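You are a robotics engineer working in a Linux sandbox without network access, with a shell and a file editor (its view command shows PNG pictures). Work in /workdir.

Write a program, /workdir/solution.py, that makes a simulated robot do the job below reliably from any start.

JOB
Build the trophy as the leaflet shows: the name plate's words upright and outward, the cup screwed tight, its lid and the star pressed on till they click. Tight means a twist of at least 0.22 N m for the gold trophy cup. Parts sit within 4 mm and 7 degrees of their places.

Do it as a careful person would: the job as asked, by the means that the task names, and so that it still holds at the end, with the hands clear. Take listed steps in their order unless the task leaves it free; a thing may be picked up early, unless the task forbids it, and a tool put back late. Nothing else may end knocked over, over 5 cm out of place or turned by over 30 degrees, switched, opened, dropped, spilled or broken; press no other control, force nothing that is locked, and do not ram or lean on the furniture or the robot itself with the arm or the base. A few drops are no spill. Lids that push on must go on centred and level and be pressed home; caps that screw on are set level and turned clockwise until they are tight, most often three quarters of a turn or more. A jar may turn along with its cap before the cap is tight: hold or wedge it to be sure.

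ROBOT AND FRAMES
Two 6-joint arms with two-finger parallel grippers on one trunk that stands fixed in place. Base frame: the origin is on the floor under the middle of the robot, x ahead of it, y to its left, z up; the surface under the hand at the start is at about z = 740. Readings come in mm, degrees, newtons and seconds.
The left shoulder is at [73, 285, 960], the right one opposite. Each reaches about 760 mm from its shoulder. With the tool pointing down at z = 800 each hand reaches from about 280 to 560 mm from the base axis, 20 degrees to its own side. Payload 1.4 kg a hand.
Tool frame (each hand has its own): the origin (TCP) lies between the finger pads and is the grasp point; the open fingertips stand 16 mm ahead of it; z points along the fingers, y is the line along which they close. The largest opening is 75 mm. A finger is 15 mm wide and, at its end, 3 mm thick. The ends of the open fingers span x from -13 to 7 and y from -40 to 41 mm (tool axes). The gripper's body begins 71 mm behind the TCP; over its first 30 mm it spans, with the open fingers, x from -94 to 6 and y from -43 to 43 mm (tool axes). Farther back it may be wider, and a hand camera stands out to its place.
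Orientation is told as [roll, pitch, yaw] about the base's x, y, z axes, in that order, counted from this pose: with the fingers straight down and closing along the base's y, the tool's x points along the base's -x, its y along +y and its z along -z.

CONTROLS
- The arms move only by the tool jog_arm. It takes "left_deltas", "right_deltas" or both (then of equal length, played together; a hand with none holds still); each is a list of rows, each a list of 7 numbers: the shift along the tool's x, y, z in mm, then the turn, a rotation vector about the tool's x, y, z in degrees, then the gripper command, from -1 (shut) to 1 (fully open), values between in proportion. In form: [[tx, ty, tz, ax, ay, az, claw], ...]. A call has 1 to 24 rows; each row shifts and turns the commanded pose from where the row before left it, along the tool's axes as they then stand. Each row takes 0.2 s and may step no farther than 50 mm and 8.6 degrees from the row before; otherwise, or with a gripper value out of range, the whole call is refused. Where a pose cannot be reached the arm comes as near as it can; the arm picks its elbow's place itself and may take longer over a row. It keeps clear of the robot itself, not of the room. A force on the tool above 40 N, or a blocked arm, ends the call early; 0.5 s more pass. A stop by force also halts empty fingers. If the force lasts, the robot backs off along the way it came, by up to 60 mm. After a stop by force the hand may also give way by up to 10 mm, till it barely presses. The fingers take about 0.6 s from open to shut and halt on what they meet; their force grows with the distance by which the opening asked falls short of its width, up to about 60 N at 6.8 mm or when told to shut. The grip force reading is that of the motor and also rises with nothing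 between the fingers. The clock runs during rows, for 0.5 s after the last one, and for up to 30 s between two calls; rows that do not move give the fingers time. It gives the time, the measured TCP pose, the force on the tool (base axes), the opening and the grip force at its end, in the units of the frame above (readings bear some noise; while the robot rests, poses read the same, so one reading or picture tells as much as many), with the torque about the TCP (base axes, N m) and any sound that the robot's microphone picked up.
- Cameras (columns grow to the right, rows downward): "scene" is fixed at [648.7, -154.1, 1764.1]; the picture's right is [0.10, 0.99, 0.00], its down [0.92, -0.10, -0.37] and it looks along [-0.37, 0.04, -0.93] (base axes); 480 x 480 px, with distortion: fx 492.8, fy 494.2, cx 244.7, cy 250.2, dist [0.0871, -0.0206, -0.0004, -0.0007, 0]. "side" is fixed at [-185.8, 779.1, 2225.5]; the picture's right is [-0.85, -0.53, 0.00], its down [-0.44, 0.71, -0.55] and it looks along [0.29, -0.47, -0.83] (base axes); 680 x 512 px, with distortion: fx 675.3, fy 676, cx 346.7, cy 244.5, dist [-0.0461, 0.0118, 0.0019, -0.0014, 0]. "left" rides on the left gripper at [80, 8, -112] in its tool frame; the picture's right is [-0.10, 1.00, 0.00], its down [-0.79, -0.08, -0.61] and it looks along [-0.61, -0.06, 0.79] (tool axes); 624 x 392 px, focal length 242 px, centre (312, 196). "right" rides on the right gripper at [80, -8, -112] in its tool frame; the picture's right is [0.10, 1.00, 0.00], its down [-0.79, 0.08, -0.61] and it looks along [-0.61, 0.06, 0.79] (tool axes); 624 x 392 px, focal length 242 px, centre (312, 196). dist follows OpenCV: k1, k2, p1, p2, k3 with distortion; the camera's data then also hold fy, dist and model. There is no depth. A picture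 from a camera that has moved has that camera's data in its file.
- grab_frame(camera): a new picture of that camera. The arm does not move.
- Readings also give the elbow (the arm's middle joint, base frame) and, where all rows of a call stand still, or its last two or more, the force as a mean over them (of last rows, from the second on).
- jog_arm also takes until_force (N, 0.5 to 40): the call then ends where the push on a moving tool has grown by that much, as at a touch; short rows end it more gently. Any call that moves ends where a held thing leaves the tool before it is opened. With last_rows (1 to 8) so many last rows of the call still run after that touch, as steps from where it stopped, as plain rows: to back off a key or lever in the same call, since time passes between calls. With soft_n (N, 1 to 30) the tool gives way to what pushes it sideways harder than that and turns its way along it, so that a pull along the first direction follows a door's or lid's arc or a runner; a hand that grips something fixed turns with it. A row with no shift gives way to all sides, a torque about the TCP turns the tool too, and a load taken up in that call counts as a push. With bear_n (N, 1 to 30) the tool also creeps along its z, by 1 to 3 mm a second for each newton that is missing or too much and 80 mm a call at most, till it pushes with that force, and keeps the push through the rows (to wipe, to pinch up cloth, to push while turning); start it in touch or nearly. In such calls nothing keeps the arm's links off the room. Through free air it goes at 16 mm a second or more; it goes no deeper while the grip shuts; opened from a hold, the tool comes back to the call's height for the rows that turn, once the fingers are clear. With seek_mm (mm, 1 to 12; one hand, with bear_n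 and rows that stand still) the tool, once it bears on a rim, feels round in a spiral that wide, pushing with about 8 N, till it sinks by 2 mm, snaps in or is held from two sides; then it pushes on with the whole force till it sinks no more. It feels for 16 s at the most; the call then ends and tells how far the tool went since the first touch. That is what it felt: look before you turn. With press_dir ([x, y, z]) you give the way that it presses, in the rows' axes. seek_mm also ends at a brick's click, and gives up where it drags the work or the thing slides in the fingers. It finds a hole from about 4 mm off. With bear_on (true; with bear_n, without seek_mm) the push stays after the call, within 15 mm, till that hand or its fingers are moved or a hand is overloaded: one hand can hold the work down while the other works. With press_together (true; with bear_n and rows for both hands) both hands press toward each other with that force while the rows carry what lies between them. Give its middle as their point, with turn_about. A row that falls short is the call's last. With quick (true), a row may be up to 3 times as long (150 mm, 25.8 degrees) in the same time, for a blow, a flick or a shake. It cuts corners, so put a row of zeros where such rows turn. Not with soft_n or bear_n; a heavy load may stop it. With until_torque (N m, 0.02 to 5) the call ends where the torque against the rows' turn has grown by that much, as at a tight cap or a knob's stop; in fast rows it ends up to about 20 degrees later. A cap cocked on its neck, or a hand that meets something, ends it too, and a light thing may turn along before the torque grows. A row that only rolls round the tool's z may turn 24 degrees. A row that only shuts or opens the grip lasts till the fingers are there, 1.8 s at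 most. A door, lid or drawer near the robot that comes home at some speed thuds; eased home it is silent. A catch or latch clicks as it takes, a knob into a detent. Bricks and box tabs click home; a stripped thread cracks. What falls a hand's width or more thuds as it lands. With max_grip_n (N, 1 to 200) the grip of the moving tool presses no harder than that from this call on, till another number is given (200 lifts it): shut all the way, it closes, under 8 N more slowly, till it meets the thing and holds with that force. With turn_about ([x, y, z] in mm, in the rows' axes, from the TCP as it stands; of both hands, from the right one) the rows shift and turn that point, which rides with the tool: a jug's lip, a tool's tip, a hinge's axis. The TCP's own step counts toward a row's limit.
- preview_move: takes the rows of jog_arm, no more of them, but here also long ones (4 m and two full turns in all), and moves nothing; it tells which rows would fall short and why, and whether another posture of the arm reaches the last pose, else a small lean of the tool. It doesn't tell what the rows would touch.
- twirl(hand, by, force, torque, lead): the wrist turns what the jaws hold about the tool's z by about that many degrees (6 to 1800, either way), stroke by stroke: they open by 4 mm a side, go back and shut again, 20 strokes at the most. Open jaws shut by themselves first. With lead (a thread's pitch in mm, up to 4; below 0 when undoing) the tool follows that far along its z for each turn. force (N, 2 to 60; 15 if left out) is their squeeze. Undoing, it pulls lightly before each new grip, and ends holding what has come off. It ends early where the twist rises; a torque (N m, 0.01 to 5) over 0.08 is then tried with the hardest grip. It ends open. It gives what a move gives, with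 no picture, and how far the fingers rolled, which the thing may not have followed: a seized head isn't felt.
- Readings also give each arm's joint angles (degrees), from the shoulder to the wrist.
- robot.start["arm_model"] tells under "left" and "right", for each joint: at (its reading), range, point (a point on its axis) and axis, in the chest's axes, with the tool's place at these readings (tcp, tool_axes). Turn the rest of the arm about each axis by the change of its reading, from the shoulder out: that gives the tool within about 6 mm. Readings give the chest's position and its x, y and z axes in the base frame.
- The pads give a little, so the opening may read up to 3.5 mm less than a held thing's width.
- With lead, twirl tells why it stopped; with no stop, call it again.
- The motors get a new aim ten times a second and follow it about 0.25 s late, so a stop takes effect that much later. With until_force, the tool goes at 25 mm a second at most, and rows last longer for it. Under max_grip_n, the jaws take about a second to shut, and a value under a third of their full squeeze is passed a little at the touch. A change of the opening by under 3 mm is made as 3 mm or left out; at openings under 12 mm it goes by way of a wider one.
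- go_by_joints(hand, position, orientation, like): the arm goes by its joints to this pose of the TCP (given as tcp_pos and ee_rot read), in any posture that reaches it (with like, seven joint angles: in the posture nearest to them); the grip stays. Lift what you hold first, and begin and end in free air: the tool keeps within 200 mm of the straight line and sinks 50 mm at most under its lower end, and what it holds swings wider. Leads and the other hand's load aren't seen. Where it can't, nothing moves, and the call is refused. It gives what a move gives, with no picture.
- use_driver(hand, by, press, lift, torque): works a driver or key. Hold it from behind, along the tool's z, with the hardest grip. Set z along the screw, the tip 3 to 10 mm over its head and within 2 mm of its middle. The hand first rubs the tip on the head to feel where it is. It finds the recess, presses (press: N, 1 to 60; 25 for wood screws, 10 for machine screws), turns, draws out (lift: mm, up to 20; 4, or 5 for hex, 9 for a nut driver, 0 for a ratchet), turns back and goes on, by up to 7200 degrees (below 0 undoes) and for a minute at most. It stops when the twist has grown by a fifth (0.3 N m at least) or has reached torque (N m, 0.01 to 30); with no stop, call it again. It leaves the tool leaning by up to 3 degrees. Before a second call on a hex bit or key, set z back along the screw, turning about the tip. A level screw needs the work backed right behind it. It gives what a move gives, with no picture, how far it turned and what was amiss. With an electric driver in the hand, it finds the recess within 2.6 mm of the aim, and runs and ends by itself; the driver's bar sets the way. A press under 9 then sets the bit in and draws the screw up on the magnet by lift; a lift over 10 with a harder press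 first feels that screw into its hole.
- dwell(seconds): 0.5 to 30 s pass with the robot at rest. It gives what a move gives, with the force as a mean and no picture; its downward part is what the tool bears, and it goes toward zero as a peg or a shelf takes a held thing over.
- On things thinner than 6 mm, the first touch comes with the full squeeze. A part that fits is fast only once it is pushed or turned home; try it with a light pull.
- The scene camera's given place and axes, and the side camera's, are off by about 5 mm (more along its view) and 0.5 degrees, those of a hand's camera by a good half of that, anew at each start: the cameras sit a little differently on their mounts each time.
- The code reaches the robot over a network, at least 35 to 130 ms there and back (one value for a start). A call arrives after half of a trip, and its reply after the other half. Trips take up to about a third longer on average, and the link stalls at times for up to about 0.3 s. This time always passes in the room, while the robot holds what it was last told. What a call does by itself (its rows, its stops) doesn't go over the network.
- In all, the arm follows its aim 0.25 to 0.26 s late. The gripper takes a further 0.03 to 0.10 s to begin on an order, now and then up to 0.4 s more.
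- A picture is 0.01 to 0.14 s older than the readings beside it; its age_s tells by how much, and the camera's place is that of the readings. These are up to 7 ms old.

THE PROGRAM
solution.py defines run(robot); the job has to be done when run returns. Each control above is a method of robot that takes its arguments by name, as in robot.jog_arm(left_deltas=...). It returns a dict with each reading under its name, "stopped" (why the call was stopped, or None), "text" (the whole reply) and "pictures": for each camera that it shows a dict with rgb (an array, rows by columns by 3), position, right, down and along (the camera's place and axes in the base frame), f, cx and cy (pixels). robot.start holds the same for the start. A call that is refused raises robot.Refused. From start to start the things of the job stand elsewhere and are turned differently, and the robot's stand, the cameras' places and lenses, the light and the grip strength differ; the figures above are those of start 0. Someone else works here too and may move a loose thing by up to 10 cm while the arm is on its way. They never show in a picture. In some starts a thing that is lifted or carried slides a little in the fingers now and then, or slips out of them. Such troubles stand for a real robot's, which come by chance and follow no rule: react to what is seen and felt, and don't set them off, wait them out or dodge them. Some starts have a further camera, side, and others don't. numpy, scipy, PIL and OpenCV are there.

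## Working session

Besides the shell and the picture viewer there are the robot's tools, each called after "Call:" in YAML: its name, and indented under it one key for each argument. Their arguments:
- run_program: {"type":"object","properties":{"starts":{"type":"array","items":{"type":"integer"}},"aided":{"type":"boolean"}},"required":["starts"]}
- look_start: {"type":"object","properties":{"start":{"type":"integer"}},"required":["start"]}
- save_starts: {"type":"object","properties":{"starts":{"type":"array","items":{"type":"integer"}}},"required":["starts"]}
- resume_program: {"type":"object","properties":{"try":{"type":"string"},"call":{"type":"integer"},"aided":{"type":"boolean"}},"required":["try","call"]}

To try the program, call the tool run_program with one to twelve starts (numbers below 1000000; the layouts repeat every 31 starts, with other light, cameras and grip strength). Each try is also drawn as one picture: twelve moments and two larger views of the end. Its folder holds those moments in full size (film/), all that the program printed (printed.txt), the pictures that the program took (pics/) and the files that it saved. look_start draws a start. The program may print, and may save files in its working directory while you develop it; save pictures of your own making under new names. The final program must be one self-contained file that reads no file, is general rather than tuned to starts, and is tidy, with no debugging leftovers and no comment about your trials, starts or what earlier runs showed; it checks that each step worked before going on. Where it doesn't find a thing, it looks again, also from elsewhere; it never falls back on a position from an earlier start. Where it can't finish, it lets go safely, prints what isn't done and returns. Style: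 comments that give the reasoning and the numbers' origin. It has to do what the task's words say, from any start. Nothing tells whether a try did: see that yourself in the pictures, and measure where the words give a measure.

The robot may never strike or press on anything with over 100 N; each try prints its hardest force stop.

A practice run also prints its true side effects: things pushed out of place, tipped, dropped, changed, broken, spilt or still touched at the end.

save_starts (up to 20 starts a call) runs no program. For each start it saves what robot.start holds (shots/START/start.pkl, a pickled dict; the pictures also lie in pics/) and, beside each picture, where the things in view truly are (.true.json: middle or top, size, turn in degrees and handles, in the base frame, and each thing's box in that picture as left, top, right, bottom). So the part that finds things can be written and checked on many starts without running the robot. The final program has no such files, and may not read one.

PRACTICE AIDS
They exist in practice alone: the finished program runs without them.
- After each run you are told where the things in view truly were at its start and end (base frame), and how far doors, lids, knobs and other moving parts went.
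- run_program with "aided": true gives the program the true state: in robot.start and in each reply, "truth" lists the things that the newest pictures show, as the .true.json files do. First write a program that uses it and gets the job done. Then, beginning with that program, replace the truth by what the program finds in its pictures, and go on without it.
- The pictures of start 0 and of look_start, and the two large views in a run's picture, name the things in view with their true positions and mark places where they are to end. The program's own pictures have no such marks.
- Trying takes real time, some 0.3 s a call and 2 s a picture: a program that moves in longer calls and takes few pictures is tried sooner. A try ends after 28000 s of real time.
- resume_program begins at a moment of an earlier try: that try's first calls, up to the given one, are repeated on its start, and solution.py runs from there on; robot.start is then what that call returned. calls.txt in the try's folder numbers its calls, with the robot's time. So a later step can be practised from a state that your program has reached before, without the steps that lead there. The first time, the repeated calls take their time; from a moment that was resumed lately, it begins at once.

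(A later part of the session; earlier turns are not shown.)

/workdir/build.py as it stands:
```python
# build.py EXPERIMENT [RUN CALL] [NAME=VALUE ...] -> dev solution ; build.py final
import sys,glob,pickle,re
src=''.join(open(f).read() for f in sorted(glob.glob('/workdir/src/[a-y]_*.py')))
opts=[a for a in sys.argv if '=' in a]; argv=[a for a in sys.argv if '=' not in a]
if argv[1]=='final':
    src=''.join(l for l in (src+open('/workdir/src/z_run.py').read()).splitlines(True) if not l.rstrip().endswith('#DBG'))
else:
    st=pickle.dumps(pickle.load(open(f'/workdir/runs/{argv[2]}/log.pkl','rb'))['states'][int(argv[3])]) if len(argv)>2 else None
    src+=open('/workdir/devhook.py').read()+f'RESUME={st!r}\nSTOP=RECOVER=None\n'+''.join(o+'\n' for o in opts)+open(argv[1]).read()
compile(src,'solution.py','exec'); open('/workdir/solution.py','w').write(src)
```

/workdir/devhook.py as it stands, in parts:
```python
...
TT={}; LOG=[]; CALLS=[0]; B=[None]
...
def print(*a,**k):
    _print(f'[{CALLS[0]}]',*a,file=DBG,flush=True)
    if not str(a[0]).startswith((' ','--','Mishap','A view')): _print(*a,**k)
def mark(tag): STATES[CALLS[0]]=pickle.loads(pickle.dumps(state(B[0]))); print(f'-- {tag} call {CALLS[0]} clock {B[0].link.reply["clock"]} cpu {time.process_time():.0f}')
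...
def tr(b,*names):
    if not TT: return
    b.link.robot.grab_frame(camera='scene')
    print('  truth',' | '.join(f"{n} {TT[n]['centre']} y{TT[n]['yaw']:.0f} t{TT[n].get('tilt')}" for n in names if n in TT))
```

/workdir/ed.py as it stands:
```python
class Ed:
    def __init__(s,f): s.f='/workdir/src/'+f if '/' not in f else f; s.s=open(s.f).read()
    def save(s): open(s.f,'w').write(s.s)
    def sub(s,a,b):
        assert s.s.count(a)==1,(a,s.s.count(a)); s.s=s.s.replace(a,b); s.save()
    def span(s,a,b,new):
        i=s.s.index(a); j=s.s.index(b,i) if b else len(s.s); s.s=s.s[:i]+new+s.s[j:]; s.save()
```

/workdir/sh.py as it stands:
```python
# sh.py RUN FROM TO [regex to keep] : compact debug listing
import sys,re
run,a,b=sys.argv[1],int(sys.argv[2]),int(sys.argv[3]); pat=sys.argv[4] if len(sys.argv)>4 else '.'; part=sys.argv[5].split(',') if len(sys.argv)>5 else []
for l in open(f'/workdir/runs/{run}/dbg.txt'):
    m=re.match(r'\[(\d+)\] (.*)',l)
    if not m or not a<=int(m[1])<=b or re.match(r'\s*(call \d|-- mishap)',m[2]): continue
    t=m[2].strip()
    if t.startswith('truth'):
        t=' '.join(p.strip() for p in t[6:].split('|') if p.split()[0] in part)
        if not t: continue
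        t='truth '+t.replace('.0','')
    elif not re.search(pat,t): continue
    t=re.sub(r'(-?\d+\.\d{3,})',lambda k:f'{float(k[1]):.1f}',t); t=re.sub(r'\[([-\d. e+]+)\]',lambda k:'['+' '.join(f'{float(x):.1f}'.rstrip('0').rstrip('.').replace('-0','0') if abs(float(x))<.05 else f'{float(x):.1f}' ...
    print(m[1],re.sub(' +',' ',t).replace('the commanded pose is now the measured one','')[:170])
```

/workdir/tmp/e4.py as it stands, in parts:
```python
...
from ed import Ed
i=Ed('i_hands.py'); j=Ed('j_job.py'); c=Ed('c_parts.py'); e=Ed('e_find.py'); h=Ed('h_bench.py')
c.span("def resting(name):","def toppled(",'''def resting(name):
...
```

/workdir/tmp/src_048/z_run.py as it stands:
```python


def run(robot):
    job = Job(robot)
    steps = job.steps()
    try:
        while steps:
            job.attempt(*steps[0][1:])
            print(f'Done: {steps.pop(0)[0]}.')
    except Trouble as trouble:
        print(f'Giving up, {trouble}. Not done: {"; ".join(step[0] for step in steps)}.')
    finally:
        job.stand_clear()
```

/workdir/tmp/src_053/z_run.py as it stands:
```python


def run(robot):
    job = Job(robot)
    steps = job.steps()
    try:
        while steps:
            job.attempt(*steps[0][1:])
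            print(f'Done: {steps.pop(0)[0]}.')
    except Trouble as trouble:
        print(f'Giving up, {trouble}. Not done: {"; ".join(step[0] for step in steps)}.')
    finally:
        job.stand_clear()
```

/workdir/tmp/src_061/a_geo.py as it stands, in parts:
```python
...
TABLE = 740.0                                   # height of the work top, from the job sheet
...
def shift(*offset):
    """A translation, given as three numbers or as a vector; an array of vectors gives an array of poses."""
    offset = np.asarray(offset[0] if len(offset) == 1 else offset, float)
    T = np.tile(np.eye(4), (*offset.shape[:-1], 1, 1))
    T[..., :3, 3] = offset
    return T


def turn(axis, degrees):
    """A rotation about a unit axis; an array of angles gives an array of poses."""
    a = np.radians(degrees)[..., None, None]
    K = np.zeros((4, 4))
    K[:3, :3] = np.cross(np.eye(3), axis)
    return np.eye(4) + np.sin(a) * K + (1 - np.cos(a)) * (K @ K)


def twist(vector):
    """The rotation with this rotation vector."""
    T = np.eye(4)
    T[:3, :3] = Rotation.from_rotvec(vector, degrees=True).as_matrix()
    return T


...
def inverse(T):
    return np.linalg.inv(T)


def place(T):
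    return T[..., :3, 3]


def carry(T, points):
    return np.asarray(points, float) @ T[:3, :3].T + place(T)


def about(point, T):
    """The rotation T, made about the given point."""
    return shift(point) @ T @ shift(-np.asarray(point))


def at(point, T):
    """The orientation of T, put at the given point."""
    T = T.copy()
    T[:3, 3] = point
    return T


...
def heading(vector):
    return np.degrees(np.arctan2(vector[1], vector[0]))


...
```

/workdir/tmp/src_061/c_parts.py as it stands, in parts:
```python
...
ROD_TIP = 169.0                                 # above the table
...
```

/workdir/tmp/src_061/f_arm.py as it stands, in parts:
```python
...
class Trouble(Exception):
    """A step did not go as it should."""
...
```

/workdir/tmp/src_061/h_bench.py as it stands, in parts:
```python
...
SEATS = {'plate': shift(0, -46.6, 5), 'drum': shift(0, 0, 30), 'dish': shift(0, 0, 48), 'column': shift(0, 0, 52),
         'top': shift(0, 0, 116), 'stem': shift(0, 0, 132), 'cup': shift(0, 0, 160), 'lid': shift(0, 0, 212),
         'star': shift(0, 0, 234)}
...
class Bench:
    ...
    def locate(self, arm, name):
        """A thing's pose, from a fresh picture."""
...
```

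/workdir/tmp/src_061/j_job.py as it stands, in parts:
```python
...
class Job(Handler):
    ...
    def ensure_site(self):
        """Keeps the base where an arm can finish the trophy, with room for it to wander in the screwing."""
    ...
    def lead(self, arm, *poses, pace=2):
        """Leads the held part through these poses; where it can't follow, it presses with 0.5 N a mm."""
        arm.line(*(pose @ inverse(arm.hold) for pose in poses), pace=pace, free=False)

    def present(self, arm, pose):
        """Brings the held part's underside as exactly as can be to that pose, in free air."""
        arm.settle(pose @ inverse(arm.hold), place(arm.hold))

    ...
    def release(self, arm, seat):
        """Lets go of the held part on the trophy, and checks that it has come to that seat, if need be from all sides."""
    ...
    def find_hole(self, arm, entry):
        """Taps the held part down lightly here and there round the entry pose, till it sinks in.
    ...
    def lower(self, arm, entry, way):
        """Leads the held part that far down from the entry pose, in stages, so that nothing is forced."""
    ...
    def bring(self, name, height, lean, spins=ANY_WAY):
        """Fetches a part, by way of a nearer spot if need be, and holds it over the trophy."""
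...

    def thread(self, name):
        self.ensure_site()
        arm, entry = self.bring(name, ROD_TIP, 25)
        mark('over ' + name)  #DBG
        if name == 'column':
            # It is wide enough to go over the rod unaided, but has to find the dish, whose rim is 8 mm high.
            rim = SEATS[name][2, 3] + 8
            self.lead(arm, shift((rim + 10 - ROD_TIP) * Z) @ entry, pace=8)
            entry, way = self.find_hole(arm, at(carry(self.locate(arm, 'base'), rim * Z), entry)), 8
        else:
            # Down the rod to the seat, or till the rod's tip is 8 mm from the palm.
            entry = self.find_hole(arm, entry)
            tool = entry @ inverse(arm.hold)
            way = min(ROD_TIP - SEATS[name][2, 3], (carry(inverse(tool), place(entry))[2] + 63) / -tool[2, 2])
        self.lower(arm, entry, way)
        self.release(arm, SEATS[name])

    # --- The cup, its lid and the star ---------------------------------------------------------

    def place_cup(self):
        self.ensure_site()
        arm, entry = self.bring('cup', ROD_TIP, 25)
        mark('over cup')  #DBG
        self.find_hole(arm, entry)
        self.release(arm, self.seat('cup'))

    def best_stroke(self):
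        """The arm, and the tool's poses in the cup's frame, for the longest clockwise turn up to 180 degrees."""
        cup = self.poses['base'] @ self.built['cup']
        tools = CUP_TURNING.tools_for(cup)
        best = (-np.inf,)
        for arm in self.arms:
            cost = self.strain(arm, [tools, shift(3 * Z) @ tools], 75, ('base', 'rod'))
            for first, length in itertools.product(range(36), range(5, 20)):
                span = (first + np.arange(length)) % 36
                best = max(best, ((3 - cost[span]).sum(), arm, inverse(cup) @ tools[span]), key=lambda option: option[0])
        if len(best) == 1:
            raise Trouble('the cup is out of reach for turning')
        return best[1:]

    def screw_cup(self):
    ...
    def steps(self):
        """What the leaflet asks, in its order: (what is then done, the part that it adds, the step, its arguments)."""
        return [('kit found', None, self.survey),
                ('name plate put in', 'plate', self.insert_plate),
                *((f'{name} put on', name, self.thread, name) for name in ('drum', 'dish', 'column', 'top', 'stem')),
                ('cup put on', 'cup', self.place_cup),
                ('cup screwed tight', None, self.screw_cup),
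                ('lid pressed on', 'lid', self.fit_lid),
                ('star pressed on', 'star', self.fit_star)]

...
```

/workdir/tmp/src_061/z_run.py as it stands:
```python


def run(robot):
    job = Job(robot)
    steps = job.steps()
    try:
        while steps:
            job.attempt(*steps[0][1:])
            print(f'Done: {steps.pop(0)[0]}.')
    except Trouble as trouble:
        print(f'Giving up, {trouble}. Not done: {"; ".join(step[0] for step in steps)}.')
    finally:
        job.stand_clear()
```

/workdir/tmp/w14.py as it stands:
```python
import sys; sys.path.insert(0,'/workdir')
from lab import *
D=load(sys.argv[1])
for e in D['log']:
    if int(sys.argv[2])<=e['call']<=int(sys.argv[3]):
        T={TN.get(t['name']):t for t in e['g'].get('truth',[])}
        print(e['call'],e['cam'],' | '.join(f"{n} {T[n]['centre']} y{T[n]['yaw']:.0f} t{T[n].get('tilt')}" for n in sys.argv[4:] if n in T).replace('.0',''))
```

```bash
cd /workdir && cat src/f_arm.py src/c_parts.py
```

```text
# ---------------------------------------------------------------------------------------------
# Moving one arm. Its joints are soft and stick, so moves are worked out joint by joint.
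# ---------------------------------------------------------------------------------------------

class Trouble(Exception):
    """A step did not go as it should."""


class Link:
    """The robot and its newest readings."""

    def __init__(self, robot):
        self.robot, self.reply = robot, robot.start

    def call(self, control, **arguments):
        self.reply = getattr(self.robot, control)(**arguments)
        return self.reply


class Arm:
    # Measured per joint: the angle by which it stops short of its aim, the play of its gear
    # to either side, and its stiffness in N m per degree.
    DRAG = np.array([0.24, 0.4, 0.48, 0.5, 0.46, 0.39])
    DRAG_PER_MM = np.array([0, 0.001, 0, 0, 0, 0])      # the shoulder's grows with the reach
    PLAY = np.array([0.13, 0.02, 0, 0, 0.09, 0.05])
    STIFFNESS = np.array([1.4, 1.4, 1.4, 0.175, 0.175, 0.175])
    SCATTER = np.array([0.12, 0.2, 0.2, 0.17, 0.14, 0.14])     # degrees by which its stop varies

    def __init__(self, link, name):
        self.link, self.name, self.side = link, name, 1 if name == 'left' else -1
        self.rig, self.table_hue = Rig(self.side), None
        self.held, self.hold = None, None       # the thing in the fingers and its pose in the tool frame
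        self.grip, self.first_hold = None, None     # how it was gripped, and its pose then
        self.unsure = False                     # whether its present pose is in doubt
        self.claw, self.heard = 1.0, ''
        self.width = 0.0                        # the opening at which the jaws last came to a halt
        self.push = np.zeros(3)                 # force that the tool is to exert, in N
        self.bias, self.play = np.array([0, 0, 1.0, 0, 0, 0]), np.zeros(6)
        self.command = self.motors

    def read(self, key):
        return np.array(self.link.reply[f'{self.name}_{key}'], float)

    @property
    def motors(self):
        rotation = Rotation.from_euler('xyz', self.read('ee_rot'), degrees=True).as_rotvec(degrees=True)
        return solve_joints(self.side, shift(self.read('tcp_pos')) @ twist(rotation) @ DOWN)

    @property
    def q(self):
        return self.motors + self.play

    @property
    def pose(self):
        return self.rig.tool(self.q)

    @property
    def opening(self):
        return float(self.read('opening'))

    @property
    def force(self):
        return np.array(self.link.reply.get(f'{self.name}_mean force', self.read('contact_force')), float)

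    def resync(self):
        """Rows count from the commanded pose, which can't be read: this sets it to the present one."""
        self.command, self.push = self.motors, np.zeros(3)
        try:
            self.link.call('go_by_joints', hand=self.name, position=self.read('tcp_pos').tolist(),
                           orientation=self.read('ee_rot').tolist(), like=self.read('joint angles').tolist())
        except self.link.robot.Refused:
            pass

    def rows(self, commands):
        """The jog rows that lead through these joint commands, within a row's 50 mm and 8.6 degrees."""
        rows = []
        for a, b in zip([self.command, *commands], commands):
            step = inverse(chain(self.side, a)[0]) @ chain(self.side, b)[0]
            poses = chain(self.side, np.linspace(a, b, int(max(norm(place(step)) / 42, norm(rotvec(step)) / 7.5)) + 2))[0]
            steps = inverse(poses[:-1]) @ poses[1:]
            rows += np.c_[place(steps), rotvec(steps), np.full(len(steps), self.claw)].tolist()
        return rows

    def send(self, commands, rest=1, **options):
        rows = self.rows(commands) + [[0, 0, 0, 0, 0, 0, self.claw]] * rest
        self.command = commands[-1] if len(commands) else self.command
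        for first in range(0, len(rows), 24):
            before = self.motors
            reply = self.link.call('jog_arm', **{f'{self.name}_deltas': rows[first:first + 24]}, **options)
            self.play = np.clip(self.play - (self.motors - before), -self.PLAY, self.PLAY)
            self.heard += str(reply.get('heard') or '')
            short = [key for key in reply if key.startswith(self.name) and 'out of reach' in key]
            if reply['stopped'] or short:
                self.resync()
                raise Trouble(f'the {self.name} arm stopped: {reply["stopped"] or short[0]}')

    def jacobian(self, q, point=(0, 0, 0)):
        """Shift of a point of the tool frame (mm) and turn of the tool (degrees) for a degree of each joint."""
        tool, places, axes = chain(self.side, q + self.rig.errors[:6])
        return np.c_[np.radians(np.cross(axes, carry(tool, point) - places)), axes].T

    def follow(self, path, free=True, rest=1):
        """Leads the joints through these angles, each aimed past its goal by its drag.

        In free air, part of what is left of the error goes into the tool's bias for the next moves.
        """
        start, last, motors = self.q, self.q, self.motors
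        way, commands = np.zeros(6), []
        for q in path:
            moves = abs(q - last) > 0.1
            way, last = np.where(moves, np.sign(q - last), way), np.where(moves, q, last)
            J = self.jacobian(q)
            aim = last + (self.DRAG + self.DRAG_PER_MM * np.degrees(norm(J[:2, 0])) + self.PLAY) * way
            # A force is made by aiming each joint off by its share of the torque, so the tool stays put.
            trim = np.degrees(J[:3].T) / 1000 @ self.push / self.STIFFNESS
            trim += np.linalg.solve(J.T @ J + 0.1 * np.eye(6), J.T @ self.bias)
            commands.append(np.where(way, aim, motors) + trim)
        self.send(commands, rest)
        if free:
            self.bias += 0.25 * J @ (np.clip(last - self.q, -0.8, 0.8) * (abs(self.q - start) > 0.2))

    def swing(self, corners, pace):
        """Goes through the joint angles in corners, starting and ending gently; pace in mm a row."""
        corners = np.vstack([self.q, corners])
        tools = chain(self.side, corners)[0]
        lengths = np.maximum(norm(np.diff(place(tools), axis=0), axis=1), 5 * abs(np.diff(corners, axis=0)).max(1))
        along = np.r_[0, np.cumsum(lengths + 1e-3)]
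        stations = along[-1] * (1 - np.cos(np.linspace(0, np.pi, int(1.5 * along[-1] / pace) + 3)[1:])) / 2
        self.follow(np.array([np.interp(stations, along, column) for column in corners.T]).T)

    def line(self, *goals, pace=15, free=True):
        """Moves the tool straight to a goal pose; of several, at once to the first and then on through the rest."""
        corners, poses = goals if len(goals) > 1 else [self.pose, *goals], []
        for a, b in zip(corners, corners[1:]):
            count = int(max(norm(place(b) - place(a)), 2 * norm(rotvec(b @ inverse(a)))) / pace) + 1
            poses += [between(a, b, k / count) for k in range(1, count + 1)]
        path = self.rig.joints(np.array([*goals[:-1][:1], *poses]))
        if leeway(path).min() < -1:
            raise Trouble(f'the {self.name} arm cannot reach that far')
        self.follow(path, free)

    def nudge(self, goal, point=None, pace=3, free=True, weights=(1, 1, 1, 0.6, 0.6, 0.3)):
        """A small move that brings a point of the tool frame where the goal pose puts it.

        Each joint that moves adds its scatter, so the set of joints is taken that promises the
        least error; weights count it in mm and degrees. Tells whether any move was worth making.
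        """
        pose, point = self.pose, np.zeros(3) if point is None else point
        wanted = np.r_[carry(goal, point) - carry(pose, point), rotvec(goal @ inverse(pose))] * weights
        J = self.jacobian(self.q, point) * np.array(weights)[:, None]
        # Elbow and wrist stop less surely as the arm straightens.
        scatter = self.SCATTER * (1 + np.array([0, 0, 1, 1, 0, 0]) * (max(80 - self.q[2], 0) / 30) ** 2)
        options = []
        for used in itertools.product((0, 1), repeat=6):
            step = np.linalg.lstsq(J * used, wanted, rcond=None)[0]
            if (abs(step) > 0.11).sum() == sum(used) and leeway(self.q + step) > min(0, leeway(self.q)) - 0.5:
                options.append((norm(J @ step - wanted) ** 2 + norm(J * used * scatter) ** 2, step))
        step = min(options, key=lambda option: option[0])[1]
        if abs(step).max() < 0.1:
            return False
        self.follow(np.linspace(self.q, self.q + step, int(norm(wanted[:3]) / pace) + 2)[1:], free)
        return True

    def settle(self, goal, point=None, tries=3, **options):
        """Gets as near to the goal pose as the joints' friction allows."""
        if norm(place(goal) - place(self.pose)) > 12 or norm(rotvec(goal @ inverse(self.pose))) > 4:
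            self.line(goal)
        for _ in range(tries):
            if not self.nudge(goal, point, **options):
                break

    def press(self, newtons):
        """Bears down with that force, where the tool is."""
        self.push = -newtons * Z
        self.follow([self.q], free=False, rest=3)

    def open(self, width):
        self.claw = float(np.clip(width / 37.5 - 1, -1, 1))
        self.held, self.hold, self.unsure = None, None, False
        self.send([], 2)

    def shut(self, newtons):
        # A joint that is still aimed past its goal would creep on at the jaws' jolt.
        self.follow([self.q], free=False, rest=0)
        self.claw = -1.0
        self.send([], 3, max_grip_n=newtons)
        self.width = self.opening
        return self.width

    def look(self):
        """A picture from the hand's camera, posed in the base frame, with the hand's own cover marked."""
        view = View(self.link.robot.grab_frame(camera=self.name)['pictures'][self.name], self.table_hue)
        view.reading, view.pose = self.q, self.rig.camera(self.q)
        return self.covered(view)

    def covered(self, view):
        view.cover = (fingers(self.opening, 1) + PALM).moved(view.pose @ inverse(self.rig.mount))
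        view.paint(view.cover, view.labels, colour=UNSEEN)
        return view


# ---------------------------------------------------------------------------------------------
# The kit and the gripper, as measured in close-up pictures. A part's origin is the middle of
# its underside, with z up as it stands in the finished trophy.
# ---------------------------------------------------------------------------------------------

BORE = 3.15                                     # radius of the holes that go over the 6 mm rod
ROD_TIP = 169.0                                 # above the table
THREAD = 4.5                                    # the cup's way down its thread: turns, and mm
PLATE_IN_STAND = shift(-25, 0, 4)
STAR_MIDDLE = 30.0                              # above the peg's end


def through(height):
    return [(BORE, 0), (BORE, height)]


def star_outline(tip, notch):
    return [carry(turn(Z, 36 * k), [0, notch if k % 2 else tip, 0])[:2] for k in range(10)]


MODELS = {
    'base': Model(box(GREY, (-44.7, 44.7), (-44.7, 44.7), (1.5, 30)),
                  Lathe(GREY, [(3, 30), (3, ROD_TIP)], flank=0.5),
                  box(GOLD, (-35.5, 35.5), (-50, -45), (3, 5), 0.4),
                  box(GOLD, (-35.5, -28), (-50, -45), (5, 23), 0.4),
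                  box(GOLD, (28, 35.5), (-50, -45), (5, 23), 0.4)),
    'plate': Model(box(GREY, (-31, 31), (-1, 1), (0, 38))),
    'stand': Model(box(GOLD, (-75, 75), (-20, 20), (0, 14)), box(GREY, (49, 55), (-3, 3), (14, 14.2))),
    'drum': Model(Lathe(GREY, [(27.85, 0), (27.85, 18)], through(18), [(27.85, 18), (BORE, 18)])),
    'dish': Model(Lathe(GOLD, [(26, 0), (26.8, 2), (26.8, 6), (24.6, 12)], through(2.3) + [(21.8, 2.31), (21.8, 12)],
                        [(24.6, 12), (21.8, 12), (21.8, 2.31), (BORE, 2.3)], 0.3)),
    'column': Model(Lathe(BLUE, [(19.55, 0), (19.55, 70)], [(16.8, 0), (16.8, 70)], [(19.55, 70), (16.8, 70)])),
    'top': Model(Lathe(GREY, [(16.5, 0), (16.5, 6), (23.85, 6.01), (23.85, 13.5), (18, 16)], through(16),
                       [(23.85, 13.5), (BORE, 16)], 0.5)),
    'stem': Model(Lathe(GOLD, [(16, 0), (16, 3.7), (9, 9), (9, 24), (12, 28)], through(28),
                        [(16, 3.7), (12, 28), (BORE, 28)], 0.5)),
    'cup': Model(Lathe(GOLD, [(14.2, 0), (14.2, 2.5), (7, 8), (7, 14), (19.7, 22), (24, 30), (26.5, 42), (27.6, 58)],
                       [(19.5, 32.5), (24.1, 58)], [(14.2, 2.5), (27.6, 58), (24.1, 58), (19.5, 32.5)], 0.3)),
    'lid': Model(Lathe(GOLD, [(23, 0), (23, 6), (28, 6.01), (28, 8.8), (7.9, 18.5), (7.9, 30)], [(3.2, 20), (3.2, 30)],
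                       [(28, 8.8), (7.9, 18.5), (7.9, 30), (3.2, 30)], 0.5)),
    'star': Model((Prism(RED, star_outline(19, 9.3), -3, 3), shift(0, 0, STAR_MIDDLE) @ turn(X, 90)),
                  Lathe(GOLD, [(2.5, 0), (2.5, 8), (7, 8.01), (7, 11), (3.4, 11.01), (3.4, 21)], (),
                        [(7, 8.01), (7, 11)], 0.7)),
}
MODELS['rack'] = MODELS['stand'] + MODELS['plate'].moved(PLATE_IN_STAND)
# Lying down, the star rests on its collar and its top point, which tips it by 5.5 degrees.
STAR_LYING = shift(0, STAR_MIDDLE, 7.9) @ turn(X, 95.5)


# The tilts at which a part that has fallen can come to rest, by its outline. Drum and column are alike at both ends.
TILTS = {'drum': [90], 'dish': [180], 'column': [90], 'top': [180], 'stem': [99, 180], 'cup': [72, 180], 'lid': [134]}


def resting(name):
    """A part's pose as it is laid out on the table; the plate's, once it is out of its stand."""
    return {'star': STAR_LYING, 'plate': shift(0, -19, 1) @ turn(X, -90)}.get(name, np.eye(4))


def toppled(name):
    """A part's other poses on the table, with its middle over the origin."""
    model = MODELS[name]
    return [shift(-carry(T, model.middle)[0], 0, -carry(T, model.points)[:, 2].min()) @ T
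            for T in turn(Y, np.array(TILTS.get(name, ())))]


FINGER = [(-55.7, -51.9, 10.6, 21.4), (-13.6, -25.9, 8.4, 6.5), (3.9, -14.5, 7.8, 3.9), (15.6, -3.4, 7.7, 1.6)]
PALM = Model(box(GREY, (-94, 13), (-62, 62), (-100, -55), 0))
MOUNTS = {1: shift(80, 7.85, -111.1) @ twist([-28.43, -31.37, 91.75]),      # hand cameras in the tool frame
          -1: shift(80, -7.85, -112.2) @ twist([-30.56, -27.71, 81.08])}


def fingers(opening, grown=0.0):
    finger, pad = Finger(FINGER, grown), shift(0, opening / 2 - grown / 2, 0)
    return Model((finger, pad), (finger, np.diag([1.0, -1, 1, 1]) @ pad))
```

```bash
cd /workdir && cat > tmp/e2.py <<'E'
from ed import Ed
e=Ed('j_job.py')
e.span("    def thread(self, name):","    # --- The cup, its lid",'''    def thread(self, name):
        """Leads a part down the rod to its seat, or till the rod's tip is 8 mm from the palm."""
        self.ensure_site()
        arm, entry = self.bring(name, ROD_TIP, 25)
        mark('over ' + name)  #DBG
        entry = self.find_hole(arm, entry)
        tool = entry @ inverse(arm.hold)
        self.lower(arm, entry, min(ROD_TIP - SEATS[name][2, 3], (carry(inverse(tool), place(entry))[2] + 63) / -tool[2, 2]))
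        self.release(arm, SEATS[name])

    def slip_into_dish(self, arm, entry, side):
        """Dips the column's lower edge on that side into the dish, whose round wall centres it. Tells whether it went in.

        Tapped on the rim, the column would swivel between the pads. At a slant of 8 degrees, the most that
        the rod inside allows, that edge is 2.7 mm lower than its middle and goes in without a touch.
        """
        way = side * arm.pose[:3, 1] * [1, 1, 0]

        def pose(along, down, slant):
            return shift(along * way - down * Z) @ about(place(entry) + 19.5 * way, twist(slant * np.cross(Z, way))) @ entry

        self.present(arm, pose(-5, -4, 8))
        self.lead(arm, pose(-5, 3, 8), pose(3.5, 3, 8))
        print('    wall', place(arm.pose @ arm.hold) - place(entry), arm.force)  #DBG
        self.lead(arm, pose(3.5, 3, 8), pose(3, 4, 0), pose(1, 9, 0))
        print('    down', place(arm.pose @ arm.hold) - place(entry), arm.force)  #DBG
        return (place(entry) - place(arm.pose @ arm.hold))[2] > 4.5

    def place_column(self):
        """The column is wide enough to go over the rod unaided, but has to find the dish, whose rim is 8 mm high."""
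        self.ensure_site()
        arm, entry = self.bring('column', ROD_TIP, 25)
        mark('over column')  #DBG
        rim = SEATS['column'][2, 3] + 8
        for side in (1, -1) * 3:
            self.lead(arm, at([*entry[:2, 3], TABLE + rim + 10], entry), pace=8)
            entry = at(carry(self.locate(arm, 'base'), rim * Z), entry)
            if self.slip_into_dish(arm, entry, side):
                return self.release(arm, SEATS['column'])
        arm.unsure = True
        raise Trouble('the column does not go into the dish')

''')
e.sub("""                *((f'{name} put on', name, self.thread, name) for name in ('drum', 'dish', 'column', 'top', 'stem')),
""","""                ('drum put on', 'drum', self.thread, 'drum'),
                ('dish put on', 'dish', self.thread, 'dish'),
                ('column put on', 'column', self.place_column),
                ('top put on', 'top', self.thread, 'top'),
                ('stem put on', 'stem', self.thread, 'stem'),
""")
E
PYTHONPATH=. python tmp/e2.py && cat > x13.py <<'E'
def experiment(b):
    arm=next(a for a in b.arms if a.held); rim=60; entry=at(place(b.poses['base']),turn(Z,heading((arm.pose@arm.hold)[:3,0])))
    for k,off in enumerate([(0,0,0),(0,0,0),(3,0,0),(-3,0,0),(0,3,0),(0,-3,0),(0,0,1.5),(0,0,-1.5),(3,0,1),(-3,0,1),(3,0,-1),(-3,0,-1),(0,0,0)]):
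        b.lead(arm, at([*entry[:2, 3], TABLE + rim + 10], entry), pace=8)
        entry = at(carry(b.locate(arm, 'base'), rim * Z), entry)
        y=arm.pose[:3,1]; o=off[0]*np.cross(y,Z)+off[1]*y+off[2]*Z
        ok=b.slip_into_dish(arm,shift(o)@entry,(-1)**k); tr(b,'column','dish'); print('try',off,ok,TT['column']['centre'],TT['column'].get('tilt'),TT['base']['centre'])
    b.release(arm,SEATS['column']); tr(b,'column'); print('end',TT['column']['centre'])
E
python build.py x13.py 061_start28 197
```

```text
(no output)
```

Call:
resume_program:
  try: "061_start28"
  call: 197
  aided: true

```text
start 28: the program ran to its end; ended at 469 s after 103 calls; force stops 0; side effects: none; picture: runs/062_start28/film.png
truly, at the start (base frame, mm): trophy base middle [315.0, -37.0, 824.0], turned 121.0 degrees; silver name plate middle [422.0, 302.0, 763.0], turned -94.0 degrees; white marble drum middle [324.0, 248.0, 749.0], turned -131.0 degrees; gold column dish middle [438.0, -2.0, 746.0], turned 20.0 degrees; blue column middle [517.0, -40.0, 775.0], turned -9.0 degrees; silver column top middle [281.0, -193.0, 748.0], turned -50.0 degrees; gold cup stem middle [229.0, 289.0, 754.0], turned -172.0 degrees; gold trophy cup middle [516.0, -236.0, 769.0], turned 80.0 degrees; gold cup lid middle [326.0, -282.0, 755.0], turned 169.0 degrees; red star middle [388.0, -157.0, 746.0], turned -100.0 degrees; parts stand middle [420.0, 277.0, 747.0], turned -94.0 degrees
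truly, at the end (base frame, mm): trophy base middle [272.0, 85.0, 824.0], turned -165.0 degrees; silver name plate middle [261.0, 128.0, 764.0], turned -165.0 degrees; white marble drum middle [273.0, 82.0, 779.0], turned -178.0 degrees; gold column dish middle [273.0, 83.0, 794.0], turned 2.0 degrees; blue column middle [274.0, 82.0, 827.0], turned -28.0 degrees; silver column top middle [281.0, -193.0, 748.0], turned -50.0 degrees; gold cup stem middle [229.0, 289.0, 754.0], turned -172.0 degrees; gold trophy cup middle [516.0, -236.0, 769.0], turned 80.0 degrees; gold cup lid middle [326.0, -282.0, 755.0], turned 169.0 degrees; red star middle [388.0, -157.0, 746.0], turned -100.0 degrees; parts stand middle [418.0, 277.0, 747.0], turned -94.0 degrees
try (0, 0, 0) True [274.0, 83.0, 827.0] 1 [272.0, 85.0, 824.0]
try (0, 0, 0) True [272.0, 82.0, 827.0] 1 [272.0, 85.0, 824.0]
try (3, 0, 0) False [277.0, 76.0, 835.0] 0 [272.0, 85.0, 824.0]
try (-3, 0, 0) True [271.0, 82.0, 827.0] 1 [272.0, 85.0, 824.0]
try (0, 3, 0) False [275.0, 81.0, 835.0] 1 [272.0, 85.0, 824.0]
try (0, -3, 0) False [274.0, 80.0, 835.0] 2 [272.0, 85.0, 824.0]
try (0, 0, 1.5) True [272.0, 83.0, 827.0] 0 [272.0, 85.0, 824.0]
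try (0, 0, -1.5) True [273.0, 81.0, 827.0] 1 [272.0, 85.0, 824.0]
try (3, 0, 1) False [276.0, 79.0, 835.0] 2 [272.0, 85.0, 824.0]
try (-3, 0, 1) True [270.0, 84.0, 828.0] 1 [272.0, 85.0, 824.0]
try (3, 0, -1) False [274.0, 78.0, 835.0] 1 [272.0, 85.0, 824.0]
try (-3, 0, -1) True [272.0, 82.0, 827.0] 1 [272.0, 85.0, 824.0]
try (0, 0, 0) True [274.0, 82.0, 827.0] 1 [272.0, 85.0, 824.0]
end [274.0, 82.0, 827.0]
```

```bash
cd /workdir && python sh.py 062_start28 197 400 'wall|down|try' | cut -c1-150; python build.py x13.py 061_start12 235
```

```text
204 wall [0 1.6 -1] [-1.2 -0.6 0.2]
205 down [1.1 0.4 -6.7] [-0.6 1.9 3.7]
206 try (0, 0, 0) True [274.0, 83.0, 827.0] 1 [272.0, 85.0, 824.0]
213 wall [-2.1 0.8 -1.6] [0 1.2 0]
214 down [-0.5 0 -7.2] [-0.8 0.6 3.6]
215 try (0, 0, 0) True [272.0, 82.0, 827.0] 1 [272.0, 85.0, 824.0]
221 wall [1.1 -3.1 3.3] [-2.3 -0.4 2.2]
222 down [3.1 -4.7 0.5] [-2 1.2 9]
223 try (3, 0, 0) False [277.0, 76.0, 835.0] 0 [272.0, 85.0, 824.0]
228 wall [-0.3 -1.2 -0.2] [-0.2 1.2 -0.2]
229 down [1 -2.1 -6.7] [-0.8 0.5 5.4]
230 try (-3, 0, 0) True [271.0, 82.0, 827.0] 1 [272.0, 85.0, 824.0]
235 wall [1.1 -2.6 2.5] [-2.8 0.4 0.6]
236 down [1.1 -4 -0.3] [-2.8 2.3 9.2]
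237 try (0, 3, 0) False [275.0, 81.0, 835.0] 1 [272.0, 85.0, 824.0]
244 wall [3.3 -0.5 3.2] [-0.2 1.5 0]
245 down [3.5 -1 -0.1] [-1.8 2.4 9.2]
246 try (0, -3, 0) False [274.0, 80.0, 835.0] 2 [272.0, 85.0, 824.0]
251 wall [0.6 2.5 -1.2] [-1.3 0.2 -0.8]
252 down [-0.3 0.5 -8.9] [-0.4 1.4 2.6]
253 try (0, 0, 1.5) True [272.0, 83.0, 827.0] 0 [272.0, 85.0, 824.0]
258 wall [-0.2 -1.5 2.7] [-0.2 1.2 0.3]
259 down [0.3 -1 -5.3] [-0.7 -0.1 5.5]
260 try (0, 0, -1.5) True [273.0, 81.0, 827.0] 1 [272.0, 85.0, 824.0]
265 wall [1.1 -0.9 2.1] [-1.8 0.7 0.4]
266 down [1.1 -2 -0.9] [-2.1 2.2 10.3]
267 try (3, 0, 1) False [276.0, 79.0, 835.0] 2 [272.0, 85.0, 824.0]
271 wall [-0.4 -1.4 0.6] [0.8 1.3 -0.6]
272 down [0 -0.6 -7.6] [-0.6 0 -0.3]
273 try (-3, 0, 1) True [270.0, 84.0, 828.0] 1 [272.0, 85.0, 824.0]
278 wall [-0.6 -1.5 2.7] [-2.4 0.3 0.7]
279 down [-0.7 -2.4 0.8] [-3.2 3 10.1]
280 try (3, 0, -1) False [274.0, 78.0, 835.0] 1 [272.0, 85.0, 824.0]
287 wall [-0.8 -1.3 0.1] [1 1.2 -0.3]
288 down [1.7 -2.5 -5.4] [-1.8 0.5 5.9]
289 try (-3, 0, -1) True [272.0, 82.0, 827.0] 1 [272.0, 85.0, 824.0]
294 wall [0.5 2.6 -0.7] [-1.7 0.2 -0.9]
295 down [1.2 -0.5 -7.4] [-0.3 0.3 4.7]
296 try (0, 0, 0) True [274.0, 82.0, 827.0] 1 [272.0, 85.0, 824.0]
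```

Call:
resume_program:
  try: "061_start12"
  call: 235
  aided: true

```text
start 12: the program ran to its end; ended at 577 s after 106 calls; force stops 0; side effects: none; picture: runs/063_start12/film.png
truly, at the start (base frame, mm): trophy base middle [529.0, -82.0, 824.0], turned 22.0 degrees; silver name plate middle [574.0, 159.0, 763.0], turned -75.0 degrees; white marble drum middle [326.0, 222.0, 749.0], turned -86.0 degrees; gold column dish middle [443.0, 43.0, 746.0], turned -104.0 degrees; blue column middle [536.0, 362.0, 775.0], turned 158.0 degrees; silver column top middle [401.0, -125.0, 748.0], turned -68.0 degrees; gold cup stem middle [329.0, -21.0, 754.0], turned 33.0 degrees; gold trophy cup middle [471.0, -226.0, 769.0], turned 165.0 degrees; gold cup lid middle [286.0, -260.0, 755.0], turned 143.0 degrees; red star middle [381.0, 326.0, 746.0], turned 140.0 degrees; parts stand middle [581.0, 135.0, 747.0], turned -75.0 degrees; leaflet middle [741.0, -61.0, 873.0], turned -91.0 degrees
truly, at the end (base frame, mm): trophy base middle [243.0, -122.0, 824.0], turned 180.0 degrees; silver name plate middle [242.0, -78.0, 764.0], turned -180.0 degrees; white marble drum middle [243.0, -124.0, 779.0], turned -102.0 degrees; gold column dish middle [243.0, -124.0, 794.0], turned -117.0 degrees; blue column middle [243.0, -123.0, 827.0], turned 63.0 degrees; silver column top middle [401.0, -125.0, 748.0], turned -68.0 degrees; gold cup stem middle [329.0, -21.0, 754.0], turned 33.0 degrees; gold trophy cup middle [471.0, -226.0, 769.0], turned 165.0 degrees; gold cup lid middle [286.0, -260.0, 755.0], turned 143.0 degrees; red star middle [381.0, 326.0, 746.0], turned 140.0 degrees
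try (0, 0, 0) False [244.0, -123.0, 834.0] 2 [243.0, -122.0, 824.0]
try (0, 0, 0) True [243.0, -126.0, 827.0] 1 [243.0, -122.0, 824.0]
try (3, 0, 0) False [249.0, -120.0, 835.0] 2 [243.0, -122.0, 824.0]
try (-3, 0, 0) True [243.0, -126.0, 827.0] 1 [243.0, -122.0, 824.0]
try (0, 3, 0) False [244.0, -121.0, 834.0] 2 [243.0, -122.0, 824.0]
try (0, -3, 0) False [245.0, -122.0, 835.0] 1 [243.0, -122.0, 824.0]
try (0, 0, 1.5) True [243.0, -123.0, 827.0] 1 [243.0, -122.0, 824.0]
try (0, 0, -1.5) False [244.0, -122.0, 835.0] 2 [243.0, -122.0, 824.0]
try (3, 0, 1) False [244.0, -123.0, 835.0] 2 [243.0, -122.0, 824.0]
try (-3, 0, 1) True [242.0, -126.0, 827.0] 0 [243.0, -122.0, 824.0]
try (3, 0, -1) False [247.0, -122.0, 835.0] 3 [243.0, -122.0, 824.0]
try (-3, 0, -1) True [243.0, -126.0, 827.0] 0 [243.0, -122.0, 824.0]
try (0, 0, 0) True [242.0, -123.0, 827.0] 1 [243.0, -121.0, 824.0]
end [243.0, -123.0, 827.0]
```

```bash
cd /workdir && python sh.py 063_start12 197 400 'wall|down|try|hold' | cut -c1-150; python tmp/w14.py 063_start12 235 400 column dish | grep right
```

```text
237 hold column 0.74 [0.5 0 -0.5] [0 0.1 0] 38.9
241 wall [1.9 0 3.1] [-0.9 -2.6 1.9]
242 down [1.4 -0.1 0.3] [-2.8 -3.4 14.3]
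243 try (0, 0, 0) False [244.0, -123.0, 834.0] 2 [243.0, -122.0, 824.0]
245 hold column 0.73 [-0.5 0 -0.3] [0.1 -0.8 0] 38.9
249 wall [0.2 -1.9 0.2] [-1.5 -0.3 -0.5]
250 down [-0.7 -2.5 -6.3] [0.7 -1.4 4.7]
251 try (0, 0, 0) True [243.0, -126.0, 827.0] 1 [243.0, -122.0, 824.0]
253 hold column 0.73 [-0.6 0.1 0.1] [0 -0.6 0] 38.9
258 wall [4.3 0 4] [-0.9 -1.3 1.3]
259 down [4 1.4 0.5] [-0.4 -0.3 9.3]
260 try (3, 0, 0) False [249.0, -120.0, 835.0] 2 [243.0, -122.0, 824.0]
262 hold column 0.74 [-0.1 0 -0.2] [0 -0.2 0] 38.9
265 wall [1.4 -0.6 -0.9] [-2 -0.1 -0.5]
266 down [1.9 0.4 -6.4] [-0.2 -1.1 4.6]
267 try (-3, 0, 0) True [243.0, -126.0, 827.0] 1 [243.0, -122.0, 824.0]
269 hold column 0.78 [0.5 -0.2 -0.7] [0 -0.3 0] 38.9
272 wall [3.3 -1.2 5.3] [0.2 -1.7 2.8]
273 down [3 -0.3 1.2] [-1.5 -1.2 10.2]
274 try (0, 3, 0) False [244.0, -121.0, 834.0] 2 [243.0, -122.0, 824.0]
276 hold column 0.76 [0 0.1 -0.2] [-0.1 -0.3 0] 38.9
279 wall [-0.8 2 3.9] [-1.7 0.1 1.1]
280 down [-1.6 2.3 1.4] [-1.6 -1.5 13.1]
281 try (0, -3, 0) False [245.0, -122.0, 835.0] 1 [243.0, -122.0, 824.0]
283 hold column 0.75 [-0.7 -0.2 -0.1] [0.1 -0.8 0] 38.6
285 wall [-1.9 1.1 -0.4] [-0.6 -3.1 -0.9]
286 down [-1 -0.2 -7.6] [-0.2 0 3.6]
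287 try (0, 0, 1.5) True [243.0, -123.0, 827.0] 1 [243.0, -122.0, 824.0]
289 hold column 0.77 [-0.2 0 -0.1] [0 -0.2 0] 38.6
293 wall [-0.6 0.3 5.2] [-1.7 0.2 5]
294 down [-1 0.8 3.6] [0.3 -1.9 14.9]
295 try (0, 0, -1.5) False [244.0, -122.0, 835.0] 2 [243.0, -122.0, 824.0]
297 hold column 0.73 [-1.4 0.1 0.6] [-0.1 -0.3 0] 38.6
302 wall [-1.1 -1.8 2.6] [0.6 -2.2 -0.2]
303 down [-1.6 -2.6 -0.3] [-2.7 0 9.6]
304 try (3, 0, 1) False [244.0, -123.0, 835.0] 2 [243.0, -122.0, 824.0]
306 hold column 0.75 [-1.1 -0.1 -0.1] [0 -1.3 0] 38.6
311 wall [2.3 -1.4 -0.9] [-1.1 -0.4 -0.8]
312 down [1 -0.8 -6.7] [0.2 -1.6 3.8]
313 try (-3, 0, 1) True [242.0, -126.0, 827.0] 0 [243.0, -122.0, 824.0]
315 hold column 0.76 [0.4 0 -0.6] [0 -0.3 0] 38.6
319 wall [2.1 -0.3 6.6] [-1 -2.5 8]
320 down [1.7 -1.9 3.2] [-0.1 -0.5 12.1]
321 try (3, 0, -1) False [247.0, -122.0, 835.0] 3 [243.0, -122.0, 824.0]
323 hold column 0.75 [-1.6 0.1 0.3] [0 -1.1 0] 38.4
328 wall [1.2 -1.3 -1.3] [-2 0 -0.6]
329 down [1.4 -0.6 -4.9] [-0.4 -1.2 7.7]
330 try (-3, 0, -1) True [243.0, -126.0, 827.0] 0 [243.0, -122.0, 824.0]
332 hold column 0.74 [1 0.1 -0.2] [-0.1 1.2 0] 38.4
335 wall [0.9 -1.4 3.9] [0.4 0.6 0.8]
336 down [-1.5 -0.6 -4.7] [-0.2 1.1 6.3]
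337 try (0, 0, 0) True [242.0, -123.0, 827.0] 1 [243.0, -121.0, 824.0]
237 right column [241, -124, 841] y69 t0 | dish [242, -125, 794] y-103 t0
245 right column [242, -125, 842] y69 t2 | dish [242, -125, 794] y-104 t0
253 right column [244, -123, 841] y69 t2 | dish [242, -125, 794] y-106 t0
262 right column [243, -126, 839] y68 t1 | dish [243, -124, 794] y-105 t0
269 right column [244, -123, 841] y68 t1 | dish [243, -125, 794] y-110 t0
276 right column [243, -125, 838] y68 t1 | dish [243, -124, 794] y-110 t0
283 right column [243, -125, 841] y67 t1 | dish [243, -124, 794] y-112 t0
289 right column [244, -122, 841] y67 t1 | dish [242, -124, 794] y-113 t0
297 right column [242, -123, 842] y66 t1 | dish [243, -124, 794] y-113 t0
306 right column [243, -127, 842] y66 t2 | dish [243, -124, 794] y-113 t0
315 right column [244, -123, 840] y65 t0 | dish [243, -125, 794] y-115 t0
323 right column [242, -127, 842] y64 t2 | dish [242, -124, 794] y-115 t0
332 right column [244, -123, 840] y64 t0 | dish [243, -125, 794] y-116 t0
340 right column [243, -123, 827] y63 t0 | dish [243, -124, 794] y-117 t0
```

```bash
cd /workdir && cat > tmp/e3.py <<'E'
from ed import Ed
e=Ed('j_job.py')
e.span("        self.present(arm, pose(-5, -4, 8))","        print('    down'","""        self.present(arm, pose(-7, -3, 8))
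        self.lead(arm, pose(-7, 3.5, 8))
        print('    dipped', place(arm.pose @ arm.hold) - place(entry), arm.force)  #DBG
        self.lead(arm, pose(3.5, 4, 8))
        print('    wall', place(arm.pose @ arm.hold) - place(entry), arm.force)  #DBG
        self.lead(arm, pose(3.5, 4, 8), pose(3, 5, 0), pose(1, 9, 0))
""")
E
PYTHONPATH=. python tmp/e3.py; python build.py x13.py 061_start12 235
```

```text
(no output)
```

Call:
resume_program:
  try: "061_start12"
  call: 235
  aided: true

```text
start 12: the program ran to its end; ended at 600 s after 121 calls; force stops 0; side effects: none; picture: runs/064_start12/film.png
truly, at the start (base frame, mm): trophy base middle [529.0, -82.0, 824.0], turned 22.0 degrees; silver name plate middle [574.0, 159.0, 763.0], turned -75.0 degrees; white marble drum middle [326.0, 222.0, 749.0], turned -86.0 degrees; gold column dish middle [443.0, 43.0, 746.0], turned -104.0 degrees; blue column middle [536.0, 362.0, 775.0], turned 158.0 degrees; silver column top middle [401.0, -125.0, 748.0], turned -68.0 degrees; gold cup stem middle [329.0, -21.0, 754.0], turned 33.0 degrees; gold trophy cup middle [471.0, -226.0, 769.0], turned 165.0 degrees; gold cup lid middle [286.0, -260.0, 755.0], turned 143.0 degrees; red star middle [381.0, 326.0, 746.0], turned 140.0 degrees; parts stand middle [581.0, 135.0, 747.0], turned -75.0 degrees; leaflet middle [741.0, -61.0, 873.0], turned -91.0 degrees
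truly, at the end (base frame, mm): trophy base middle [243.0, -122.0, 824.0], turned 180.0 degrees; silver name plate middle [242.0, -78.0, 764.0], turned -180.0 degrees; white marble drum middle [243.0, -124.0, 779.0], turned -101.0 degrees; gold column dish middle [242.0, -124.0, 794.0], turned -112.0 degrees; blue column middle [242.0, -124.0, 827.0], turned 68.0 degrees; silver column top middle [401.0, -125.0, 748.0], turned -68.0 degrees; gold cup stem middle [329.0, -21.0, 754.0], turned 33.0 degrees; gold trophy cup middle [471.0, -226.0, 769.0], turned 165.0 degrees; gold cup lid middle [286.0, -260.0, 755.0], turned 143.0 degrees; red star middle [381.0, 326.0, 746.0], turned 140.0 degrees
try (0, 0, 0) True [242.0, -123.0, 827.0] 1 [243.0, -122.0, 824.0]
try (0, 0, 0) True [243.0, -126.0, 827.0] 1 [243.0, -122.0, 824.0]
try (3, 0, 0) False [245.0, -123.0, 834.0] 2 [243.0, -122.0, 824.0]
try (-3, 0, 0) True [242.0, -127.0, 827.0] 1 [243.0, -122.0, 824.0]
try (0, 3, 0) True [240.0, -123.0, 827.0] 1 [243.0, -122.0, 824.0]
try (0, -3, 0) True [243.0, -127.0, 827.0] 1 [243.0, -122.0, 824.0]
try (0, 0, 1.5) True [243.0, -124.0, 829.0] 1 [243.0, -122.0, 824.0]
try (0, 0, -1.5) True [244.0, -126.0, 827.0] 1 [243.0, -122.0, 824.0]
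try (3, 0, 1) True [244.0, -123.0, 828.0] 1 [243.0, -122.0, 824.0]
try (-3, 0, 1) True [241.0, -126.0, 827.0] 1 [243.0, -122.0, 824.0]
try (3, 0, -1) True [243.0, -122.0, 827.0] 1 [243.0, -122.0, 824.0]
try (-3, 0, -1) True [242.0, -127.0, 827.0] 1 [243.0, -122.0, 824.0]
try (0, 0, 0) True [242.0, -124.0, 827.0] 0 [243.0, -122.0, 824.0]
end [242.0, -124.0, 827.0]
```

```bash
cd /workdir && python sh.py 064_start12 197 400 'dipped|wall|down|try' | cut -c1-150
```

```text
241 dipped [4.6 -5.2 0.5] [-0.8 0.3 3.5]
242 wall [-0.9 -0.1 -1.5] [0.1 -1.7 0]
243 down [-0.2 -0.1 -6.9] [-0.3 1.4 3.8]
244 try (0, 0, 0) True [242.0, -123.0, 827.0] 1 [243.0, -122.0, 824.0]
249 dipped [-5.3 4.2 0.9] [0.7 0.1 3.5]
250 wall [1.7 -2 -0.8] [-1.4 0.3 -0.1]
251 down [0.4 -2.1 -7] [-0.6 -0.3 3.1]
252 try (0, 0, 0) True [243.0, -126.0, 827.0] 1 [243.0, -122.0, 824.0]
257 dipped [4.7 -4.8 0.6] [0.5 -0.5 4.6]
258 wall [1.4 -1 0.5] [-0.7 -2.2 2.4]
259 down [0.9 -0.3 -1.5] [-2.4 -1.4 12.8]
260 try (3, 0, 0) False [245.0, -123.0, 834.0] 2 [243.0, -122.0, 824.0]
267 dipped [-5.2 4.7 1.9] [0 -0.1 4.9]
268 wall [2.2 -0.8 0.2] [-0.5 0.4 0.1]
269 down [0.9 -0.4 -7.4] [0.6 0 3.6]
270 try (-3, 0, 0) True [242.0, -127.0, 827.0] 1 [243.0, -122.0, 824.0]
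274 dipped [4 -5.4 0.5] [0.4 1.1 2.6]
275 wall [0.6 -0.5 -0.8] [0.3 -1.6 -0.3]
276 down [0.4 -1.4 -6.9] [-0.1 0 5.8]
277 try (0, 3, 0) True [240.0, -123.0, 827.0] 1 [243.0, -122.0, 824.0]
282 dipped [-5.7 4.6 -0.5] [0.3 1 0.4]
283 wall [-0.5 -0.1 -1.5] [-2.3 -0.1 0]
284 down [-1 -0.1 -8.1] [0.5 -0.3 3.6]
285 try (0, -3, 0) True [243.0, -127.0, 827.0] 1 [243.0, -122.0, 824.0]
292 dipped [3.6 -5.3 -0.5] [0.5 -0.1 0.5]
293 wall [-2.7 0.6 -1.5] [0.3 0.5 -0.1]
294 down [-0.1 0.6 -7.9] [-0.6 0.8 0.3]
295 try (0, 0, 1.5) True [243.0, -124.0, 829.0] 1 [243.0, -122.0, 824.0]
302 dipped [-4.4 4.9 1.7] [0 0.6 3.7]
303 wall [0.3 0.3 1.4] [0 0.7 -0.3]
304 down [0.9 -1 -6.7] [-1.1 -2.3 4]
305 try (0, 0, -1.5) True [244.0, -126.0, 827.0] 1 [243.0, -122.0, 824.0]
310 dipped [4.4 -5.8 -0.4] [-0.5 -1.8 2.1]
311 wall [-1.5 -0.2 -0.8] [-1.1 -1.7 0.3]
312 down [-0.8 -0.9 -8.4] [0.5 0.9 1]
313 try (3, 0, 1) True [244.0, -123.0, 828.0] 1 [243.0, -122.0, 824.0]
319 dipped [-3.8 4.8 -0.2] [1 0.2 -0.2]
320 wall [2 -0.6 -0.8] [-1.2 0.1 -0.8]
321 down [-0.2 0.5 -8.7] [-0.1 -0.1 3]
322 try (-3, 0, 1) True [241.0, -126.0, 827.0] 1 [243.0, -122.0, 824.0]
329 dipped [3.6 -5.7 0.8] [-0.7 -0.1 1.6]
330 wall [-1 -0.7 0.2] [-0.9 -2.2 0.1]
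331 down [-1.9 -0.6 -7.3] [-0.5 0.7 4.4]
332 try (3, 0, -1) True [243.0, -122.0, 827.0] 1 [243.0, -122.0, 824.0]
339 dipped [-3.4 6.2 1] [0 1.1 1.9]
340 wall [1.9 -0.4 -1.1] [-0.3 0.5 0.3]
341 down [0.7 0 -7.2] [0.6 -0.8 3.6]
342 try (-3, 0, -1) True [242.0, -127.0, 827.0] 1 [243.0, -122.0, 824.0]
349 dipped [3.8 -5.8 0.9] [-0.6 0.5 3.4]
350 wall [-1.7 0.8 -1.3] [0.2 -1.7 0.3]
351 down [-0.6 -0.2 -6.7] [0.3 0.2 5.2]
352 try (0, 0, 0) True [242.0, -124.0, 827.0] 0 [243.0, -122.0, 824.0]
```

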